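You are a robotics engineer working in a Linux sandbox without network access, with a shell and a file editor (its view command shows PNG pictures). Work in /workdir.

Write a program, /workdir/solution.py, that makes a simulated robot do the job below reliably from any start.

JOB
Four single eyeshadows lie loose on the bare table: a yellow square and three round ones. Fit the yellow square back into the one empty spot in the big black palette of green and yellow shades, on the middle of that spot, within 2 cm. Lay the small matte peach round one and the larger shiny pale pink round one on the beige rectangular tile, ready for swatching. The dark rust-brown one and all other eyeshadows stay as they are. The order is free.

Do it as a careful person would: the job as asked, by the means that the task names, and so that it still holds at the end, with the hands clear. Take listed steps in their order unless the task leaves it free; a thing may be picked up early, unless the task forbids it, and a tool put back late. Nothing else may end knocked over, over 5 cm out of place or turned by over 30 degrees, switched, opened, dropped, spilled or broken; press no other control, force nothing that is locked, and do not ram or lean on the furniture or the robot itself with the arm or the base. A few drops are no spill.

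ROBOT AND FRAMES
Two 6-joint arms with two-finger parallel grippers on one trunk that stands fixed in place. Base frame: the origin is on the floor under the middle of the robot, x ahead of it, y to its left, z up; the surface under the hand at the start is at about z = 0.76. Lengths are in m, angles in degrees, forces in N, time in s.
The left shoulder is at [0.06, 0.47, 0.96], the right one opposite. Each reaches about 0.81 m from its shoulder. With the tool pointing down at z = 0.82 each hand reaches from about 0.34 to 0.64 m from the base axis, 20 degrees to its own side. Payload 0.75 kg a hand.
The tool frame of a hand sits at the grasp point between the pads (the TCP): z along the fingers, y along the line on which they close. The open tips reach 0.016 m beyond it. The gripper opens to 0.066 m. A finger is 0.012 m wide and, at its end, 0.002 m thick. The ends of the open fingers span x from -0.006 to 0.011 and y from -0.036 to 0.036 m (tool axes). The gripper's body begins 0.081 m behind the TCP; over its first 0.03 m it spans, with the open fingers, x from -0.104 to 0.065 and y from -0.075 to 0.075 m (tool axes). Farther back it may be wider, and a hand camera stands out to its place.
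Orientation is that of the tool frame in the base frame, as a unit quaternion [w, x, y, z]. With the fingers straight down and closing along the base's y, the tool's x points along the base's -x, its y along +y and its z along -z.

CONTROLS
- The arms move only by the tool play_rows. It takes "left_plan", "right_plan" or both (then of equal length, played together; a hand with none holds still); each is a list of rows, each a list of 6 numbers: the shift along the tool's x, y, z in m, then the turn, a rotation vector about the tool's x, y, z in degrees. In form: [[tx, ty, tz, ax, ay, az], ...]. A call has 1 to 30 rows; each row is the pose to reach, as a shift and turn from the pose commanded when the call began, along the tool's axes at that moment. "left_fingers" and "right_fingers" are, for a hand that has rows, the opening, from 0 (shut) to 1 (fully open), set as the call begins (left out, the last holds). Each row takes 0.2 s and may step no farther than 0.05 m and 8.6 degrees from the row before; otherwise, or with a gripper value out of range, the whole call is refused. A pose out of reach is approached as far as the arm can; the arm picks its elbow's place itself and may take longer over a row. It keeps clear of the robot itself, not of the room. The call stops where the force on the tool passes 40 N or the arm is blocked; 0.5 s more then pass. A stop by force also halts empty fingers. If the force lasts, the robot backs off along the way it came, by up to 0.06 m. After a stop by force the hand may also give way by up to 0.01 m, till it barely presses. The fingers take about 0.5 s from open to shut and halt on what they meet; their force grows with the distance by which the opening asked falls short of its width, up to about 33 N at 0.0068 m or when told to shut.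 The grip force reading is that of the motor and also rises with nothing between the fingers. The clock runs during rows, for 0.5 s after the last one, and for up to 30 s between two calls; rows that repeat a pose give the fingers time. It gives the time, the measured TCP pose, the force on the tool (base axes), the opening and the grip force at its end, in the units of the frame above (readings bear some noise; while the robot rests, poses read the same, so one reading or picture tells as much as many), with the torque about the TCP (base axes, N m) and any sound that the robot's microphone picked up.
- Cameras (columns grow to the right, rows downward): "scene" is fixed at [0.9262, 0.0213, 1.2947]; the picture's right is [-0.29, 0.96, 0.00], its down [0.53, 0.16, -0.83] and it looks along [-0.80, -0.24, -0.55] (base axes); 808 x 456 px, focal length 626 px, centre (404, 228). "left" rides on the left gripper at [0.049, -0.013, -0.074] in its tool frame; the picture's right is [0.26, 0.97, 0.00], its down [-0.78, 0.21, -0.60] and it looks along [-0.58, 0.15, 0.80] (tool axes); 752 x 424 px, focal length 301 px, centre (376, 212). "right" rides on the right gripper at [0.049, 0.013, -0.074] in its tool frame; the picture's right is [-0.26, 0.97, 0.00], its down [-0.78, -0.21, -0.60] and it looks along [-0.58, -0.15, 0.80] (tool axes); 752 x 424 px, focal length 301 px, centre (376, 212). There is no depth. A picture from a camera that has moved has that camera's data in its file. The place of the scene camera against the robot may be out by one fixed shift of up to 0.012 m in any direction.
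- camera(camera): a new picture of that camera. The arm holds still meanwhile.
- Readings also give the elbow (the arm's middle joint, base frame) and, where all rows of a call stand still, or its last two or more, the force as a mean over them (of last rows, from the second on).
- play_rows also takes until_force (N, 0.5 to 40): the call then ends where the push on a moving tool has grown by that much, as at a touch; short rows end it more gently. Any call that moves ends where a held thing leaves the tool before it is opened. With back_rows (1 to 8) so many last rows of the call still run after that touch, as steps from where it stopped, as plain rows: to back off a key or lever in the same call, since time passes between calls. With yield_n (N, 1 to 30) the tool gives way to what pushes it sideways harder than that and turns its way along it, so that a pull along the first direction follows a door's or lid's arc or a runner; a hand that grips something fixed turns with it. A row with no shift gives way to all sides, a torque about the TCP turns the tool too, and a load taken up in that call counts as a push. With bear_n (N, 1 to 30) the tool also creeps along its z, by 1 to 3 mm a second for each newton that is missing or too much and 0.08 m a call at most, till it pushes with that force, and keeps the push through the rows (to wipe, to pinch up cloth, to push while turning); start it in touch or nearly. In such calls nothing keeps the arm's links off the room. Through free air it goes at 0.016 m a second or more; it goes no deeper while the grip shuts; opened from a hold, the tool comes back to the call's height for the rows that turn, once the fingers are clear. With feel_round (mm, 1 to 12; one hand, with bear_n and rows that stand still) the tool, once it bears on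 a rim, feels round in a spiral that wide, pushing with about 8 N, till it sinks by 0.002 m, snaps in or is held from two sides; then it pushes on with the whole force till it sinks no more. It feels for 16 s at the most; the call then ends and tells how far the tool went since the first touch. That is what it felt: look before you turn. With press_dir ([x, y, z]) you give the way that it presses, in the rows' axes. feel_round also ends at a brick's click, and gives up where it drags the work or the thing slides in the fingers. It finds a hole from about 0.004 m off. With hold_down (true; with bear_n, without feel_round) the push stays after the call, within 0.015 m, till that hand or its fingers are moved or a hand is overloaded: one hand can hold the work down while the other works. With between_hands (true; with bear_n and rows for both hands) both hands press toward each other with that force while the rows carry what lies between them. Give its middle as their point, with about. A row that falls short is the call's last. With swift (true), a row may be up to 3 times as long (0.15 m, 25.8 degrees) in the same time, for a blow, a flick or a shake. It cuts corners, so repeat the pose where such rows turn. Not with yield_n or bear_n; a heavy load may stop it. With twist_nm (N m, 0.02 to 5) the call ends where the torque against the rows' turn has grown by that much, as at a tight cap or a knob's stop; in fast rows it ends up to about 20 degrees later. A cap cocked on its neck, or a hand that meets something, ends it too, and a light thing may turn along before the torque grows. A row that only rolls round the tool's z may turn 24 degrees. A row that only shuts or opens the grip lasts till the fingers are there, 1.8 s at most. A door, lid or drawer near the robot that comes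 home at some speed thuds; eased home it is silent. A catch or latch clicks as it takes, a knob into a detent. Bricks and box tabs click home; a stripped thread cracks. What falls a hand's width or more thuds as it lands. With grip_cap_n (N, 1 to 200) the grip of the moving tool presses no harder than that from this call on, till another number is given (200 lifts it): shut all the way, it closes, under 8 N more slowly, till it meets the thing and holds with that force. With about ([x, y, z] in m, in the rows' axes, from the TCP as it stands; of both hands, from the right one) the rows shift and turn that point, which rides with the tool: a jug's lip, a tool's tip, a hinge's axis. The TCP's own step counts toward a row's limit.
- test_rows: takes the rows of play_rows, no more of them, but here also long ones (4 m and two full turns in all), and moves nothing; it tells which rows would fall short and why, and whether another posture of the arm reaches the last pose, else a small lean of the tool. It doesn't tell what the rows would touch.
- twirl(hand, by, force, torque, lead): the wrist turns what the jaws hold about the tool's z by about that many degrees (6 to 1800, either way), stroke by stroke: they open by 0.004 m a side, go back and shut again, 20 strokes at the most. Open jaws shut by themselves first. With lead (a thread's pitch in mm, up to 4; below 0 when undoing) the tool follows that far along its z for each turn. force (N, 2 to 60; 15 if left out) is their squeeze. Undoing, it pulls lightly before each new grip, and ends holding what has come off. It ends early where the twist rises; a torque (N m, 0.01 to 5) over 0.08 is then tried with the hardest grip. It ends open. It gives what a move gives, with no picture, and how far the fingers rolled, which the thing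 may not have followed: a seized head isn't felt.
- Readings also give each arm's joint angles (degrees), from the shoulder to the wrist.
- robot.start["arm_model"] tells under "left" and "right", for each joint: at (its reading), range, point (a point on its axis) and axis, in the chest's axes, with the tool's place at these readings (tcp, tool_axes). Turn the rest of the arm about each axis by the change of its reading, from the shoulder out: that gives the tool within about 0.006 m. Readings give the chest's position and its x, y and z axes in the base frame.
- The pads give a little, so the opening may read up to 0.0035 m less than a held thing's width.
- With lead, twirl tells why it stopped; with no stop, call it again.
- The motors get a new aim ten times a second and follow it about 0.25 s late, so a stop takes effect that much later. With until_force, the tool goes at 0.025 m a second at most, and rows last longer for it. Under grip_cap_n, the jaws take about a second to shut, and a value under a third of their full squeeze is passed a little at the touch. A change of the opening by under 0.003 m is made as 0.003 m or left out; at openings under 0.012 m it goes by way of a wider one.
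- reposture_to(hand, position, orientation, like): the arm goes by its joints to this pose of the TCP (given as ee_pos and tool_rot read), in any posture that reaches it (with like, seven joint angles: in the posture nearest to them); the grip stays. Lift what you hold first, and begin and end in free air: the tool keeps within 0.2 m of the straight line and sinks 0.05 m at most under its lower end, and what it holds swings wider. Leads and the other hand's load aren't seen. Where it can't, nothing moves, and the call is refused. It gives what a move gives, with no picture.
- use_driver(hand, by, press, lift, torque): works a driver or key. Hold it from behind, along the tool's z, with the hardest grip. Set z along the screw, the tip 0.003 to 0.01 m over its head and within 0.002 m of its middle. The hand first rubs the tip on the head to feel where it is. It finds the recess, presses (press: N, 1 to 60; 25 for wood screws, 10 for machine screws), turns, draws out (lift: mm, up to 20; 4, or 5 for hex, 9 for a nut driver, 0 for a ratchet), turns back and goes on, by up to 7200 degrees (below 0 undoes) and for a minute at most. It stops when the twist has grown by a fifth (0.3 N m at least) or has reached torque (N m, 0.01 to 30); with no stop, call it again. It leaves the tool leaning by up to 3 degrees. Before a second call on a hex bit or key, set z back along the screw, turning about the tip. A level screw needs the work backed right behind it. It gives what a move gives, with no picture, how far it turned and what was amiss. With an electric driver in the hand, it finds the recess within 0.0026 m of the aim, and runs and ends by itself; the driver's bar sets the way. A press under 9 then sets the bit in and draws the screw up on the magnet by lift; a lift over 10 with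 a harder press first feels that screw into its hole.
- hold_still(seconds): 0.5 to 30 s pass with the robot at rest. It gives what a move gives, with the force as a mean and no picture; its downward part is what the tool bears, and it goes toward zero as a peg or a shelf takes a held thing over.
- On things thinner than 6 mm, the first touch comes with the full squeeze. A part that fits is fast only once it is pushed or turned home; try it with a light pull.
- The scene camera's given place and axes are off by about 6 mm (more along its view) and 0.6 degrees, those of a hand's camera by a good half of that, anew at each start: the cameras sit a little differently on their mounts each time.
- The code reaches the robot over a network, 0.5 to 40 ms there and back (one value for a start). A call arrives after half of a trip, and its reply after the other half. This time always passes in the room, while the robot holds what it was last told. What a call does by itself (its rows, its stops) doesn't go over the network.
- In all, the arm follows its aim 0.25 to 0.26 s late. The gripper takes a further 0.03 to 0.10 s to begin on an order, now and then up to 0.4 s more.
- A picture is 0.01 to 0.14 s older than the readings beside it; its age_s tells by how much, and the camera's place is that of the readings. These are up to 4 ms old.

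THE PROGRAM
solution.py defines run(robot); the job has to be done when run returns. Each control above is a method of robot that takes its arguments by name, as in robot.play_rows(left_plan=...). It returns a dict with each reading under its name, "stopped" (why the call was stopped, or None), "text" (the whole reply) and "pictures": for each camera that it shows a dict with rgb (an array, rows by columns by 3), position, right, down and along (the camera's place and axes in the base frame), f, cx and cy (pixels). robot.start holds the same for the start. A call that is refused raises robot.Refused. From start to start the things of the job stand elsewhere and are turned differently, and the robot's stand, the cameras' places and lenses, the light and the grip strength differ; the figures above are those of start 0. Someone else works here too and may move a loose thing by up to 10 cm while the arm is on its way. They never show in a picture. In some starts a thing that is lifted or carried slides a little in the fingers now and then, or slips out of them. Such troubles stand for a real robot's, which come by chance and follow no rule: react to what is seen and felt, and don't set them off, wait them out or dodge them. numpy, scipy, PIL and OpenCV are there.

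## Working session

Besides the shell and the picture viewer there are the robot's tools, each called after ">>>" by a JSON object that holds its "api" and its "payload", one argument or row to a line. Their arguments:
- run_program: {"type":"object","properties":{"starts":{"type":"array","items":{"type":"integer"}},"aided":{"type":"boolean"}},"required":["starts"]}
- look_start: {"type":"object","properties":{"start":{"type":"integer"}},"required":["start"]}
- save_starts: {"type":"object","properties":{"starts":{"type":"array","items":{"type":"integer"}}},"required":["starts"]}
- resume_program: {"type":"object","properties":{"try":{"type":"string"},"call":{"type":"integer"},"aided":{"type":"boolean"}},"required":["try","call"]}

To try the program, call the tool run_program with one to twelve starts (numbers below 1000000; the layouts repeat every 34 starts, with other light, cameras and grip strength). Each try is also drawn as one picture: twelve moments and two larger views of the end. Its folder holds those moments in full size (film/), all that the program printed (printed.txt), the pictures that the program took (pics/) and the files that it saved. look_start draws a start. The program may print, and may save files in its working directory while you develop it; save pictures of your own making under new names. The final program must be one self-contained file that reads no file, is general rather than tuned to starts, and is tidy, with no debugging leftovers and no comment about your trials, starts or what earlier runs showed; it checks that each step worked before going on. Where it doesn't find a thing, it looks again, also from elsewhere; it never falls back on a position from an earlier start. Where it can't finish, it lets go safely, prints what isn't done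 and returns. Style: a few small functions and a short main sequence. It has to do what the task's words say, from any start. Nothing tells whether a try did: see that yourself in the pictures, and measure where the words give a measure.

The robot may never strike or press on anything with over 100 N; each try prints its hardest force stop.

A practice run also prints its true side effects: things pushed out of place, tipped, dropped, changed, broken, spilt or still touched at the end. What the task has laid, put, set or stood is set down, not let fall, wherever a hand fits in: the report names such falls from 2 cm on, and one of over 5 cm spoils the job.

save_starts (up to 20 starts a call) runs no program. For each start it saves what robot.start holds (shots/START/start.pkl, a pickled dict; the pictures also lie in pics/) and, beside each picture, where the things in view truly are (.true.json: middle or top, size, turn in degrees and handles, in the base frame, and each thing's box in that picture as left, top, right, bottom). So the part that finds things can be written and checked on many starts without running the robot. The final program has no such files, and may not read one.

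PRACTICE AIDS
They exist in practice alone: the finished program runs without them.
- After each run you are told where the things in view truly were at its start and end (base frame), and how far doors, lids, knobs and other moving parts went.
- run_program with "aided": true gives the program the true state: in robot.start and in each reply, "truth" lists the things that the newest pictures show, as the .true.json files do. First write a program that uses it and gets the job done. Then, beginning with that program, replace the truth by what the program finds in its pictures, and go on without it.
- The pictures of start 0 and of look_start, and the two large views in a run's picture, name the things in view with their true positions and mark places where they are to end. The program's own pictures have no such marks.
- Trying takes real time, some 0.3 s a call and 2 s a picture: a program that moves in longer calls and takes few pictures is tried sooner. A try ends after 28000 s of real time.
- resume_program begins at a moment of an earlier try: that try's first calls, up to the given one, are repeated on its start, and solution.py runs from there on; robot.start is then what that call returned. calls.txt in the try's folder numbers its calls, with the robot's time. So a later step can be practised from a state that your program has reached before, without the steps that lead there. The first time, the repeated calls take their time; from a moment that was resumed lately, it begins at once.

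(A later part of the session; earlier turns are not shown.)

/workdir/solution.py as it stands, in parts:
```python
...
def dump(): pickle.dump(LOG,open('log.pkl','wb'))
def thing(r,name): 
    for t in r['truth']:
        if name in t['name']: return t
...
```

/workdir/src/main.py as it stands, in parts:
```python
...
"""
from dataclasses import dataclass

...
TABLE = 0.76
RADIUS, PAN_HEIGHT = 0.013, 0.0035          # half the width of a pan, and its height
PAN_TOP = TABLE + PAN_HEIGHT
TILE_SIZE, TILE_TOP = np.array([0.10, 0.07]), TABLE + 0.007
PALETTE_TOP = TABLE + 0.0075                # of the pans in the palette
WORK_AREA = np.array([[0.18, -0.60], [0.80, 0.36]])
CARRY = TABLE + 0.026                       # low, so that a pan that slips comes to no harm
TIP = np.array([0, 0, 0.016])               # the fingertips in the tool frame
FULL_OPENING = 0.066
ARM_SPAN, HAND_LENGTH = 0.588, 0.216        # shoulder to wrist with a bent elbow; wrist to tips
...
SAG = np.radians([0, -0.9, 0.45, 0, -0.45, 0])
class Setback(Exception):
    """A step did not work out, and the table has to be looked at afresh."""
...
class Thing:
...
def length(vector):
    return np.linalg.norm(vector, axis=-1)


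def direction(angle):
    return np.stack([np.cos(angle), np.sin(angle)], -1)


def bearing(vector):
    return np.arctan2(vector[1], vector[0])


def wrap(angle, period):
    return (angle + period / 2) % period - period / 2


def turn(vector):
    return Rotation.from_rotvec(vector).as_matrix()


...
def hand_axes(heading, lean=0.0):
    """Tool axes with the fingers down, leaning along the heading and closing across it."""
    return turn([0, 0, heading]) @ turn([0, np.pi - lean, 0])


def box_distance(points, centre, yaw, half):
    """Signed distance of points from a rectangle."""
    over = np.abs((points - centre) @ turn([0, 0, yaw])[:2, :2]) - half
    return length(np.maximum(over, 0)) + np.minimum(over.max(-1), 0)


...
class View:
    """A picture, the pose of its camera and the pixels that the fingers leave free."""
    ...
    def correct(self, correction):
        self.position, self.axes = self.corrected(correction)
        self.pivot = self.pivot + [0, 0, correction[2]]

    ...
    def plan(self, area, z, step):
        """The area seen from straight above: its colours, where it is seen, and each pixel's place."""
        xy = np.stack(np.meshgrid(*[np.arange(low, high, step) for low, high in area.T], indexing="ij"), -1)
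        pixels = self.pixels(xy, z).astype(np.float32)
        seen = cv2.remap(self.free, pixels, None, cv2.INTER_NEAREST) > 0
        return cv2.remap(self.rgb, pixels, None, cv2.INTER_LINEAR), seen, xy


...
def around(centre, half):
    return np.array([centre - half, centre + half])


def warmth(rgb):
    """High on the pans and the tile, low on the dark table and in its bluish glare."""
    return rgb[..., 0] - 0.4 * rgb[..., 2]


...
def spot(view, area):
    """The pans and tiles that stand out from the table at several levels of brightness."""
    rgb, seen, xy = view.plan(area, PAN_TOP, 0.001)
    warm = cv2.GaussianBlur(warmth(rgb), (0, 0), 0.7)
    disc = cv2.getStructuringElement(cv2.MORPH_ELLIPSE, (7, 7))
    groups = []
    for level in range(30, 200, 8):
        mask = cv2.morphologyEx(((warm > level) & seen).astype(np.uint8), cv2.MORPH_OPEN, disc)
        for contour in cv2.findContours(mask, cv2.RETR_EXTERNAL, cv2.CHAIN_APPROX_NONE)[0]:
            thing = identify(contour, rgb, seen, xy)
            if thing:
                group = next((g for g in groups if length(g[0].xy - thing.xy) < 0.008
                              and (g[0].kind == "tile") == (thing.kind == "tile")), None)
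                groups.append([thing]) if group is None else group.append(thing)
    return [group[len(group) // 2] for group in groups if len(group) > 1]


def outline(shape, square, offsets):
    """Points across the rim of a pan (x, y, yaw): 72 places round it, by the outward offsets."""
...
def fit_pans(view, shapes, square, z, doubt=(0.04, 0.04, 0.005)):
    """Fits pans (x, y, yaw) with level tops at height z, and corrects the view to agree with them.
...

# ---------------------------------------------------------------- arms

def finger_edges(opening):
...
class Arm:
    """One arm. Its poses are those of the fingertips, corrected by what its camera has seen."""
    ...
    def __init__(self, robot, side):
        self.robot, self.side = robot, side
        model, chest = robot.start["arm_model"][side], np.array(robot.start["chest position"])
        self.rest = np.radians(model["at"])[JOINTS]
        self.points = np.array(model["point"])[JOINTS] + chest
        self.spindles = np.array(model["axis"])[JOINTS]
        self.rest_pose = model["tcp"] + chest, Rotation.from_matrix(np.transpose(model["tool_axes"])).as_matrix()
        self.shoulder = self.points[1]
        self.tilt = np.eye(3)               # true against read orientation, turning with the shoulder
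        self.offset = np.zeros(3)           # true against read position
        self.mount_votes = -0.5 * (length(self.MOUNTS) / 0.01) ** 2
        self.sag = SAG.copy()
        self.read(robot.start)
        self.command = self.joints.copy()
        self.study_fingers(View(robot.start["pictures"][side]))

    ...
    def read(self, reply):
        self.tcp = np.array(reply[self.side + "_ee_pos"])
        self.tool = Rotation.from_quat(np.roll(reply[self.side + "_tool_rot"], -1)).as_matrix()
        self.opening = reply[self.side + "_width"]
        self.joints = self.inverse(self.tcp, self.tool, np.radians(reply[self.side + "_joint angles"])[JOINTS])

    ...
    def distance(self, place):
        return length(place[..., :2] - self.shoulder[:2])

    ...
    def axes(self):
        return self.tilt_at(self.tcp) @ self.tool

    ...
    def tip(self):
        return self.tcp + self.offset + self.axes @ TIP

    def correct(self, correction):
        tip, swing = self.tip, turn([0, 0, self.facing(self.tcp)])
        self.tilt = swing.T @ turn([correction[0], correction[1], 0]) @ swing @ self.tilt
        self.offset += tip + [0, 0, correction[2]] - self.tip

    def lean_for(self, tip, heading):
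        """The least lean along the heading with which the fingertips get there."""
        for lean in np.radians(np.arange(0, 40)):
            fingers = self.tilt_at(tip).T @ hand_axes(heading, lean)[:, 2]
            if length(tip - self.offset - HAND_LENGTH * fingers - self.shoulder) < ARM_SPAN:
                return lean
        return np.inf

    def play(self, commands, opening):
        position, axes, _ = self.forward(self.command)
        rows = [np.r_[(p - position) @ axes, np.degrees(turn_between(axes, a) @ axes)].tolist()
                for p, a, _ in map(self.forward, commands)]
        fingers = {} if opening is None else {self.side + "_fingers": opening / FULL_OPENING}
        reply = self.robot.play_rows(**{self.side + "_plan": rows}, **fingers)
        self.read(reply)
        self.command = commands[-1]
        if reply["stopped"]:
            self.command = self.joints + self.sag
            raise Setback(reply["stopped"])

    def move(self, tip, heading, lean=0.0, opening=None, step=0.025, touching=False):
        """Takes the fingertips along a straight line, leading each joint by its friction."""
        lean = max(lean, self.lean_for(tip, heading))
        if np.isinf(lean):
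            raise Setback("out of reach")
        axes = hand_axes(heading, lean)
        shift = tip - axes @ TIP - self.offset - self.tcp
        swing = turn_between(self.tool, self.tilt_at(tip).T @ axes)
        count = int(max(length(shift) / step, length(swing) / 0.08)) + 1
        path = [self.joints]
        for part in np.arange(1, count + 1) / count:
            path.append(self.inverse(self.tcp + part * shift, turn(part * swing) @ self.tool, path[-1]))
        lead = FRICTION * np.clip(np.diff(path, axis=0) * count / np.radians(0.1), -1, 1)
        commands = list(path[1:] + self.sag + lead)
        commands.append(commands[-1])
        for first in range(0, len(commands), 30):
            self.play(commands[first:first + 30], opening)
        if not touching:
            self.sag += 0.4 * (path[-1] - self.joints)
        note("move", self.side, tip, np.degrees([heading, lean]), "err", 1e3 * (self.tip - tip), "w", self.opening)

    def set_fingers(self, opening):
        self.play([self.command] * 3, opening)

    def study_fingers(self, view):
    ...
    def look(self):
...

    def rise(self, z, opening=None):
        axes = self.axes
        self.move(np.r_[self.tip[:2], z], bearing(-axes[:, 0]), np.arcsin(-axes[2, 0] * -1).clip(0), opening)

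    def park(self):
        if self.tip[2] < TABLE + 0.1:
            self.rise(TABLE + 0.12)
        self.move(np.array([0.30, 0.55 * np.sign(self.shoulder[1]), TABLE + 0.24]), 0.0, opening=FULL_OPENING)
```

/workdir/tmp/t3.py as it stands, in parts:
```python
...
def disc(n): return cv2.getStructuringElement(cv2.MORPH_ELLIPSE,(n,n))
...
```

View /workdir/tmp/a.png

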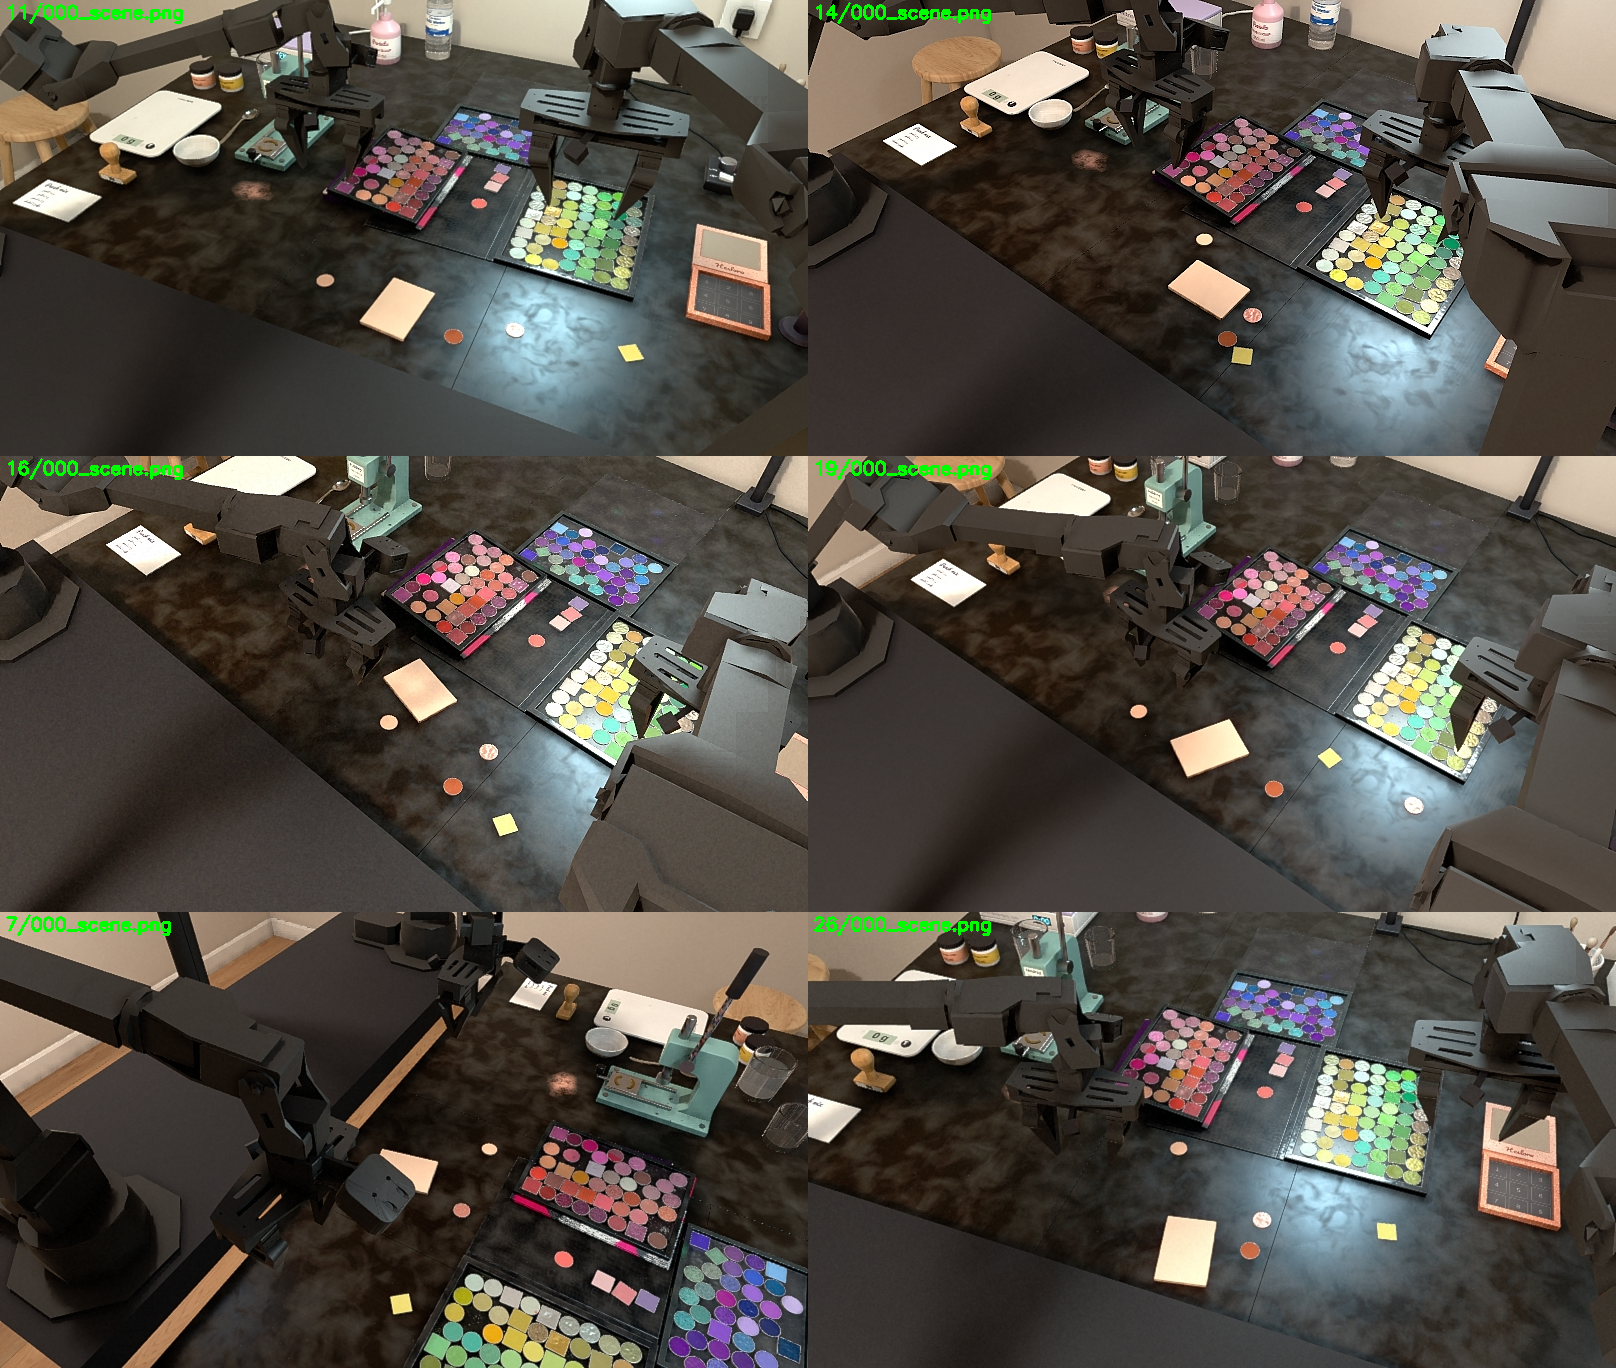

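```bash
cd /workdir && python - <<'E'
s=open('src/main.py').read()
s=s.replace('''def warmth(rgb):''','''def disc(size):
    return cv2.getStructuringElement(cv2.MORPH_ELLIPSE, (size, size))


def warmth(rgb):''')
s=s.replace('''    disc = cv2.getStructuringElement(cv2.MORPH_ELLIPSE, (7, 7))
''','').replace("cv2.MORPH_OPEN, disc)","cv2.MORPH_OPEN, disc(7))")
s=s.replace('''# ---------------------------------------------------------------- arms
''','''def bareness(rgb, seen, size):
    """Low where the palette's black floor shows, with or without glare, and high on any shade."""
    shade = np.where(seen, rgb[..., :2].max(-1) - 0.8 * rgb[..., 2], 100)
    return cv2.filter2D(shade, -1, disc(size) / disc(size).sum())


def find_palette(view):
    """How far ahead the green and yellow pans begin, and the barest place among them."""
    rgb, seen, xy = view.plan(WORK_AREA, PALETTE_TOP, 0.002)
    red, green, blue = np.moveaxis(rgb, -1, 0)
    mask = seen & (green > np.maximum(blue, (red + blue) / 2 + 15)) & (green > 0.75 * red)
    mask = cv2.morphologyEx((mask & (green > 1.45 * np.minimum(red, blue))).astype(np.uint8), cv2.MORPH_OPEN, disc(5))
    if mask.sum() < 600:
        return None
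    labels = cv2.connectedComponents(cv2.dilate(mask, disc(9)))[1]
    field = cv2.morphologyEx(mask * (labels == np.bincount(labels[mask > 0]).argmax()), cv2.MORPH_CLOSE, disc(31))
    inner = cv2.erode(field, disc(13)) > 0
    return (xy[field > 0][:, 0].min(), xy[inner][bareness(rgb, seen, 13)[inner].argmin()]) if inner.any() else None


def palette_pans(view, centre):
    """The round pans of the palette near this place, and the correction that they give the view."""
    pans, total = np.zeros((0, 3)), np.zeros(3)
    for _ in range(2):
        rgb, _, xy = view.plan(around(centre, 0.07), PALETTE_TOP, 0.0005)
        circles = cv2.HoughCircles(cv2.GaussianBlur(rgb.max(2).astype(np.uint8), (0, 0), 1), cv2.HOUGH_GRADIENT_ALT,
                                   1, 30, param1=150, param2=0.7, minRadius=21, maxRadius=31)
        if circles is not None:
            pans, correction = fit_pans(view, np.r_[pans, [[*place, 0] for place in xy[0, 0] + 0.0005 * circles[0, :, 1::-1]
                                                            if np.all(length(pans[:, :2] - place) > RADIUS)] or pans[:0]], False, PALETTE_TOP)
            total += correction
    return pans, total


def room(place, yaw, pans):
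    """What a square pan at this place leaves free toward the nearest of the round pans."""
    return box_distance(pans[:, :2] - place[..., None, :], 0, yaw, RADIUS).min(-1) - RADIUS


def find_gap(view, pans):
    """The roomiest pose (x, y, yaw) for a square in the bare spot that the round pans ring, or None."""
    if len(pans) < 6:
        return None
    rgb, seen, xy = view.plan(np.array([pans[:, :2].min(0), pans[:, :2].max(0)]), PALETTE_TOP, 0.001)
    distances = length(xy[:, :, None] - pans[:, :2])
    free = seen & (distances.min(-1) > 2 * RADIUS + 0.001) & ((distances < 0.04).sum(-1) > 4)
    bare = bareness(rgb, seen, 19)
    if not free.any() or bare[free].min() > 0.6 * np.median(bare[distances.min(-1) < 0.003]):
        return None
    places = xy[free][bare[free].argmin()] + np.mgrid[-24:25, -24:25].reshape(2, -1).T * 0.00025
    yaw = max(np.radians(np.arange(-45, 45)), key=lambda angle: room(places, angle, pans).max())
    return np.r_[places[room(places, yaw, pans).argmax()], yaw]


def ringed(gap, pans):
    """Whether the pans that were found close all round the gap."""
    angles = np.sort([bearing(pan - gap) for pan in pans if length(pan[:2] - gap[:2]) < 0.04])
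    return np.diff(np.r_[angles, angles[0] + 2 * np.pi]).max() < 1.4


def match_tile(view, tile):
    """The tile near where it was, from as much of it as the fingers leave in view, or None."""
    rgb, seen, xy = view.plan(around(tile.xy, 0.13), TILE_TOP, 0.002)
    warm = cv2.morphologyEx(warmth(rgb) * seen, cv2.MORPH_OPEN, disc(9))
    bright = warm > max(0.55 * cv2.erode(warm, disc(17)).max(), 50)
    evidence = np.where(bright, 1, -1).astype(np.float32) * seen
    grid, best = np.moveaxis(np.mgrid[-32:33, -32:33], 0, -1) * 0.002, (0, None)
    for swing in np.radians(np.arange(-90, 90, 3)):
        fit = cv2.filter2D(evidence, -1, np.float32(box_distance(grid, 0, tile.yaw + swing, TILE_SIZE / 2) < 0))
        fit -= 500 * length(xy - tile.xy) + 15 * abs(swing)
        if fit.max() > best[0]:
            best = fit.max(), Thing("tile", xy.reshape(-1, 2)[fit.argmax()], tile.yaw + swing)
    note("tile", best[0], best[1], bright.sum())
    return best[1] if best[0] > 400 else None


# ---------------------------------------------------------------- arms
''')
i=s.index('    def rise(self')
s=s[:i]+'''    def rise(self, z, opening=None):
        self.move(np.r_[self.tip[:2], z], self.heading, self.lean, opening)

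    def touch_down(self, xy, z):
        """Lowers the hand till it stays behind its command, as it does when it rests on something."""
        for depth in (0.006, 0.010, 0.014):
            self.move(np.r_[xy, z - depth], self.heading, self.lean, step=0.005, touching=True)
            if self.tip[2] > z - depth + 0.004:
                return
        raise Setback("nothing under the hand")

    @property
    def holding(self):
        return self.gripping and 0.02 < self.opening < 0.03

    def park(self):
        place = np.array([0.32, 0.62 * np.sign(self.shoulder[1]), TABLE + 0.22])
        if self.tip[2] < TABLE + 0.1:
            self.rise(TABLE + 0.12)
        if length(self.tip - place) > 0.03:
            self.move(place, 0.0, opening=FULL_OPENING, step=0.035)


# ---------------------------------------------------------------- the job

class Table:
    """What lies loose in front of the palettes, as last seen."""

    def __init__(self, robot):
        self.robot = robot
        self.arms = [Arm(robot, side) for side in ("right", "left")]
        self.things, self.palette, self.rust_limit = [], None, None

    def park(self):
        for arm in self.arms:
            arm.park()

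    def scene(self):
        return View(self.robot.camera(camera="scene")["pictures"]["scene"])

    def survey(self):
        self.park()
        view = self.scene()
        self.palette = self.palette or find_palette(view)
        self.things = [thing for thing in spot(view, WORK_AREA) if thing.xy[0] < self.palette[0]]
        shades = sorted(pan.paleness for pan in self.of_kind("round"))
        if self.rust_limit is None and len(shades) == 3:
            self.rust_limit = (shades[0] + shades[1]) / 2
        note("survey", view, self.palette, self.things)

    def of_kind(self, kind):
        return [thing for thing in self.things if thing.kind == kind]

    def pale_rounds(self):
        return sorted((pan for pan in self.of_kind("round") if pan.paleness > self.rust_limit),
                      key=lambda pan: pan.paleness)

    def clearance(self, places, pan):
        """How far these places are from the palette and from all loose things but this pan."""
        gaps = [box_distance(places, thing.xy, thing.yaw, TILE_SIZE / 2) if thing.kind == "tile"
                else length(places - thing.xy) - 1.2 * RADIUS for thing in self.things if thing is not pan]
        return np.min(gaps + [self.palette[0] - 0.012 - places[..., 0]], axis=0)


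def recognise(view, table, pan):
    """This pan in a hand's picture, told by its shape, its colour and how its neighbours lie."""
    seen = spot(view, around(pan.xy, 0.15))
    others = [thing for thing in table.things if thing is not pan]

    def support(candidate):
        shift = candidate.xy - pan.xy
        return sum(a.kind == b.kind and length(a.xy - b.xy - shift) < 0.012 for a in seen for b in others) - length(shift)

    found = max((thing for thing in seen if thing.kind == pan.kind and length(thing.xy - pan.xy) < 0.05),
                key=support, default=None)
    note("recognise", pan, seen)
    if found is None:
        raise Setback("the pan is not where it was")
    rust_near = any(thing.kind == "round" and length(thing.xy - pan.xy) < 0.08 for thing in others)
    if pan.kind == "round" and found.paleness < (0.5 if rust_near and support(found) < 0 else 0.38):
        raise Setback("that may be the rust pan")
    return found


def measure(arm, view, pose, square):
    """The pose of a pan on the table, near this one; corrects the arm by its outline."""
    fitted, correction = fit_pans(view, pose, square, PAN_TOP)
    note("measure", pose, fitted, correction)
    if not len(fitted) or length(fitted[0, :2] - pose[:2]) > 0.03:
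        raise Setback("the pan is not where it was")
    arm.correct(correction)
    return fitted[0]


def choose_heading(arm, table, pan):
    """The heading at which the fingers have room beside the pan and the arm needs little lean."""
    facing = arm.facing(pan.xy)
    turns = np.arange(-6, 7) * np.pi / 12
    if pan.kind == "square":
        turns = wrap(pan.yaw - facing + np.array([0, np.pi / 2]), np.pi)

    def cost(heading):
        corners = np.array([[x, y * (GRIP_OPENING / 2 + 0.003)] for x in (-0.006, 0.006) for y in (-1, 1)])
        free = table.clearance(pan.xy + corners @ turn([0, 0, -heading])[:2, :2], pan).min()
        return abs(heading - facing) + 6 * arm.lean_for(np.r_[pan.xy, TABLE - 0.01], heading) - 300 * min(free, 0.006)

    return min(facing + turns, key=cost)


def pick_up(arm, table, pan, lean):
    """Closes in on a loose pan picture by picture, grips it by its sides and lifts it."""
    square, heading = pan.kind == "square", choose_heading(arm, table, pan)
    arm.move(np.r_[pan.xy, TABLE + 0.07], heading, lean, FULL_OPENING)
    view = arm.look()
    found = recognise(view, table, pan)
    pose = measure(arm, view, np.r_[found.xy, found.yaw], square)
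    for height in (0.03, 0.012):
        heading += wrap(pose[2] - heading, np.pi / 2) * square
        arm.move(np.r_[pose[:2], TABLE + height], heading, lean, GRIP_OPENING)
        pose = measure(arm, arm.look(), pose, square)
    arm.touch_down(pose[:2] + 0.008 * np.sin(arm.lean) * direction(heading), TABLE + 0.005 * np.sin(arm.lean))
    pose = measure(arm, arm.look(), pose, square)
    note("under", 1e3 * (np.r_[pose[:2], TABLE] - arm.tip) @ arm.axes)
    arm.set_fingers(0)
    arm.rise(CARRY)
    if not arm.holding:
        raise Setback("the pan was not gripped")


@dataclass
class Gap:
    """The empty spot and the round pans about it, in the reckoning that the arm had there."""
    pose: np.ndarray
    pans: np.ndarray
    tilt: np.ndarray
    offset: np.ndarray


def map_gap(arm, guess):
    """Looks over the palette with the empty hand till it has seen the whole rim of the gap."""
    for place in guess + np.array([[0, 0], [0, 0.04], [0, -0.04], [-0.03, 0], [0.04, 0], [0.08, 0]]):
        for height, ahead in ((0.06, -0.015), (0.035, -0.005), (0.045, 0.01)):
            arm.move(np.r_[place + [ahead, 0], PALETTE_TOP + height], 0.0, opening=FULL_OPENING)
            view = arm.look()
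            pans, correction = palette_pans(view, place)
            arm.correct(correction)
            pose = find_gap(view, pans)
            note("gap", pose, pans, correction)
            if pose is None:
                break
            if height < 0.05 and ringed(pose, pans):
                return Gap(pose, pans, arm.tilt.copy(), arm.offset.copy())
            place = pose[:2]
    raise Setback("no empty spot was found in the palette")


def sight_gap(arm, gap):
    """Takes a picture and lines it and the arm's reckoning up with the pans about the gap."""
    view = arm.look()
    near = gap.pans[length(gap.pans[:, :2] - gap.pose[:2]) < 0.065]
    pans, correction = fit_pans(view, near, False, PALETTE_TOP, (0.02, 0.02, 0.003))
    if len(pans) < 3:
        pans, more = palette_pans(view, gap.pose[:2])
        correction += more
    shifts = np.array([min(gap.pans[:, :2] - pan[:2], key=length) for pan in pans]).reshape(-1, 2)
    note("sight", len(pans), correction, shifts)
    if len(pans) < 2 or np.median(length(shifts - np.median(shifts, 0))) > 0.001:
        raise Setback("the pans about the gap are not as they were")
    arm.correct(correction)
    arm.offset[:2] += np.median(shifts, 0)
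    view.position[:2] += np.median(shifts, 0)
    return view


def square_near(view, centre, heading):
    """The middle of the square's top and its yaw, wherever it is held or lies near this centre."""
    for along in (0, 0.004, -0.004, 0.008, -0.008):
        probe = copy(view)
        probe.pivot = centre + np.r_[along * direction(heading), 0]
        fitted, tilt = fit_pans(probe, [*probe.pivot[:2], heading], True, centre[2], (0.05, 0.05, 0.002))
        note("square", along, fitted, tilt)
        if len(fitted):
            top = view.position + view.axes @ probe.axes.T @ (np.r_[fitted[0, :2], centre[2]] - probe.position)
            return top, fitted[0, 2]
    raise Setback("the square is not to be seen")


def fit_into_gap(arm, gap):
    """Steers the held square over the gap, lowers it, lets go and sees that it has dropped in."""
    heading = arm.facing(gap.pose) + wrap(gap.pose[2] - arm.facing(gap.pose), np.pi / 2)
    arm.tilt, arm.offset = gap.tilt.copy(), gap.offset.copy()
    arm.move(np.r_[gap.pose[:2], CARRY], heading, arm.lean)
    for height in (0.007, 0.002, 0.002, 0.002, 0.002, 0.002, 0.002):
        view = sight_gap(arm, gap)
        top, yaw = square_near(view, arm.tip + [0, 0, PAN_HEIGHT], heading)
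        free = room(top[:2], yaw, gap.pans)
        note("held", top, yaw, 1e3 * (top - arm.tip), 1e3 * free)
        if top[2] - PAN_HEIGHT < PALETTE_TOP + 0.004 and free > 0.001:
            break
        heading = bearing(-arm.axes[:, 0]) + wrap(gap.pose[2] - yaw, np.pi / 2)
        arm.move(arm.tip + np.r_[gap.pose[:2], PALETTE_TOP + PAN_HEIGHT + height] - top, heading, arm.lean, step=0.005)
    arm.set_fingers(2 * RADIUS + 0.005)
    arm.rise(CARRY + 0.01)
    arm.set_fingers(FULL_OPENING)
    top, yaw = square_near(sight_gap(arm, gap), np.r_[gap.pose[:2], PALETTE_TOP], gap.pose[2])
    note("seated", top, yaw, 1e3 * room(top[:2], yaw, gap.pans))


def lay_on_tile(arm, tile, side):
    def slot(tile):
        return tile.xy + side * 0.021 * direction(tile.yaw)
    arm.move(np.r_[slot(tile), CARRY], arm.facing(slot(tile)), arm.lean)
    tile = match_tile(arm.look(), tile)
    arm.move(np.r_[slot(tile), CARRY - 0.008], arm.heading, arm.lean)
    arm.touch_down(slot(tile), TILE_TOP)
    tile = match_tile(arm.look(), tile)
    arm.set_fingers(2 * RADIUS + 0.010)
    arm.rise(TABLE + 0.06)
    arm.set_fingers(FULL_OPENING)
    match_tile(arm.look(), tile)
    return tile


def run(robot):
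    table = Table(robot)
    table.survey()
    right = table.arms[0]
    gap = map_gap(right, table.palette[1])
    for _ in range(3):
        try:
            pick_up(right, table, table.of_kind("square")[0], 0.0)
            fit_into_gap(right, gap)
            break
        except Setback as setback:
            print(setback)
            right.set_fingers(GRIP_OPENING)
            table.survey()
    sides = [1, -1]
    for _ in range(4):
        table.survey()
        if not table.pale_rounds():
            break
        pan, tile = table.pale_rounds()[0], table.of_kind("tile")[0]
        tile.yaw = wrap(tile.yaw - 1, np.pi) + 1
        def lean(arm):
            return max(arm.lean_for(np.r_[xy, TABLE - 0.01], arm.facing(xy)) for xy in (pan.xy, tile.xy))
        arm = min(table.arms, key=lambda arm: (lean(arm), arm.distance(pan.xy)))
        try:
            pick_up(arm, table, pan, lean(arm))
            lay_on_tile(arm, tile, sides[0])
            sides.reverse()
        except Setback as setback:
            print(setback)
            arm.set_fingers(GRIP_OPENING)
    table.park()
'''
s=s.replace("from dataclasses import dataclass","from copy import copy\nfrom dataclasses import dataclass")
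s=s.replace("FULL_OPENING = 0.066","FULL_OPENING, GRIP_OPENING = 0.066, 0.042\nGRIP_FORCE = 15")
s=s.replace("""        self.sag = SAG.copy()
""","""        self.sag = SAG.copy()
        self.heading, self.lean, self.gripping = 0.0, 0.0, False
""")
s=s.replace("""        fingers = {} if opening is None else {self.side + "_fingers": opening / FULL_OPENING}
""","""        fingers = {}
        if opening is not None:
            fingers, self.gripping = {self.side + "_fingers": opening / FULL_OPENING}, opening == 0
""")
s=s.replace("""**{self.side + "_plan": rows}, **fingers)""","""**{self.side + "_plan": rows}, **fingers, grip_cap_n=GRIP_FORCE)""")
s=s.replace("""        axes = hand_axes(heading, lean)
        shift""","""        self.heading, self.lean, axes = heading, lean, hand_axes(heading, lean)
        shift""")
s=s.replace("""        self.play([self.command] * 3, opening)
""","""        self.play([self.command] * 5, opening)
        note("fingers", self.side, opening, self.opening)
""")
open('src/main.py','w').write(s)
E
cat > src/debug.py <<'E'


# ======== debug wrapper
import pickle as _pickle, traceback as _tb, sys as _sys
np.set_printoptions(precision=4, suppress=True, linewidth=250)
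_LOG, _TXT = [], []
def _short(a):
    if isinstance(a, View): return "view"
    if isinstance(a, Thing): return "%s(%.4f,%.4f,%.0f,%.2f)" % (a.kind, *a.xy, np.degrees(a.yaw), a.paleness)
    if isinstance(a, (list, tuple)): return "[" + " ".join(_short(x) for x in a) + "]"
    if isinstance(a, np.ndarray) and a.ndim == 2 and len(a) > 2: return "<%d>" % len(a)
    if isinstance(a, float): return "%.4f" % a
    return str(a)
def note(*args):
    _TXT.append("%3d %6.1f " % (_R.n, _R.clock) + " ".join(_short(a) for a in args))
    _LOG.append(("note", _R.n, [dict(position=a.position.copy(), axes=a.axes.copy(), pivot=a.pivot.copy(), free=np.packbits(a.free)) if isinstance(a, View) else _short(a) if isinstance(a, (Thing, list)) else a for a in args]))
class _Rec:
    def __init__(s, robot): s._r, s.start, s.Refused, s.n, s.clock = robot, robot.start, robot.Refused, 0, 0.0
    def __getattr__(s, name):
        def call(**kw):
            r = getattr(s._r, name)(**kw); s.n += 1; s.clock = r.get("clock", s.clock)
            _LOG.append((name, s.n, kw, {k: ({c: {x: y for x, y in p.items() if x != "rgb"} for c, p in v.items()} if k == "pictures" else v) for k, v in r.items()}))
            if r.get("stopped"): note("STOP", r["stopped"], r["text"][:300].replace("\n", " | "))
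            for t in r.get("truth") or []:
                for key in ("light lemon matte", "round peach matte", "salmon metallic", "swatch tile"):
                    if key in t["name"]: _TXT.append("           truth %s %s %s" % (key[-12:], t.get("centre"), t.get("yaw")))
            return r
        return call
_run = run
def run(robot):
    global _R
    _R = _Rec(robot)
    try: _run(_R)
    except Exception: print(_tb.format_exc()[-900:])
    finally:
        open("log.txt", "w").write("\n".join(_TXT) + "\n"); _pickle.dump(_LOG, open("log.pkl", "wb"))
E
cat src/main.py src/debug.py > solution.py && python -c "import solution"
```

```text
(no output)
```

>>> {"api": "run_program", "payload": {
  "starts": [2],
  "aided": true
}}

```text
start 2: the program ran to its end; ended at 123 s after 97 calls; force stops 0; side effects: swatch tile is still touched; picture: runs/005_start2/film.png
truly, at the start (base frame, m): square light lemon matte eyeshadow middle [0.389, -0.237, 0.762], turned -97.0 degrees; gap among the yellow eyeshadows top [0.531, -0.3, 0.764], turned -90.0 degrees; round peach matte eyeshadow middle [0.283, -0.09, 0.762], turned -30.0 degrees; swatch tile middle [0.378, -0.051, 0.763], turned 174.0 degrees; round salmon metallic eyeshadow middle [0.274, -0.293, 0.762], turned -104.0 degrees; round dusty rust matte eyeshadow middle [0.31, -0.21, 0.762], turned -90.0 degrees; round scarlet matte eyeshadow middle [0.521, -0.024, 0.779], turned -90.0 degrees; square brick satin eyeshadow middle [0.521, -0.05, 0.776], turned -91.0 degrees; round olive shimmer eyeshadow middle [0.504, -0.403, 0.766], turned -90.0 degrees; round olive satin eyeshadow middle [0.507, -0.377, 0.766], turned -90.0 degrees; square fern green matte eyeshadow middle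 [0.503, -0.35, 0.766], turned -90.0 degrees; round apricot matte eyeshadow middle [0.527, 0.005, 0.782], turned -90.0 degrees; round apricot satin eyeshadow middle [0.523, 0.034, 0.785], turned -90.0 degrees; round jade satin eyeshadow middle [0.513, -0.323, 0.766], turned -90.0 degrees; round mustard satin eyeshadow middle [0.503, -0.299, 0.766], turned -90.0 degrees; square dusty raspberry satin eyeshadow middle [0.524, 0.07, 0.788], turned -90.0 degrees
truly, at the end (base frame, m): square light lemon matte eyeshadow middle [0.532, -0.295, 0.766], turned -89.0 degrees; gap among the yellow eyeshadows top [0.531, -0.3, 0.764], turned -90.0 degrees; round peach matte eyeshadow middle [0.378, -0.02, 0.772], turned -15.0 degrees; swatch tile middle [0.373, -0.042, 0.763], turned 173.0 degrees; round salmon metallic eyeshadow middle [0.368, -0.018, 0.769], turned -78.0 degrees; round scarlet matte eyeshadow middle [0.521, -0.024, 0.779], turned -90.0 degrees; square brick satin eyeshadow middle [0.521, -0.05, 0.776], turned -91.0 degrees; round apricot matte eyeshadow middle [0.527, 0.005, 0.782], turned -90.0 degrees; round apricot satin eyeshadow middle [0.523, 0.034, 0.785], turned -90.0 degrees; square dusty raspberry satin eyeshadow middle [0.524, 0.07, 0.788], turned -90.0 degrees; square rosewood shimmer eyeshadow middle [0.549, -0.025, 0.779], turned -91.0 degrees; round brick satin eyeshadow middle [0.547, -0.052, 0.776], turned -90.0 degrees; square apricot matte eyeshadow middle [0.557, 0.001, 0.782], turned -91.0 degrees; round deep watermelon pink matte eyeshadow middle [0.557, 0.035, 0.785], turned -90.0 degrees; round burgundy metallic eyeshadow middle [0.551, 0.07, 0.788], turned -90.0 degrees; square deep coral satin eyeshadow middle [0.576, -0.027,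 0.779], turned -91.0 degrees
truly, parts that move: release button of the pan lifter slides from 0 (shut) to 10 (open) mm: -0 at the start, -0 to -0 on the way, -0 at the end; nine-pan palette spine turns from 0 (shut) to 90 (open) degrees: -0 at the start, -0 to -0 on the way, -0 at the end
ay_on_tile
    arm.rise(TABLE + 0.06)
    ~~~~~~~~^^^^^^^^^^^^^^
  File "solution.py", line 487, in rise
    self.move(np.r_[self.tip[:2], z], self.heading, self.lean, opening)
    ~~~~~~~~~^^^^^^^^^^^^^^^^^^^^^^^^^^^^^^^^^^^^^^^^^^^^^^^^^^^^^^^^^^
  File "solution.py", line 448, in move
    self.play(commands[first:first + 30], opening)
    ~~~~~~~~~^^^^^^^^^^^^^^^^^^^^^^^^^^^^^^^^^^^^^
  File "solution.py", line 425, in play
    reply = self.robot.play_rows(**{self.side + "_plan": rows}, **fingers, grip_cap_n=GRIP_FORCE)
  File "solution.py", line 761, in call
    r = getattr(s._r, name)(**kw); s.n += 1; s.clock = r.get("clock", s.clock)
           ~~~~~~~~~~~~^^
Refused: row 1 steps farther than a row can; nothing moved
```

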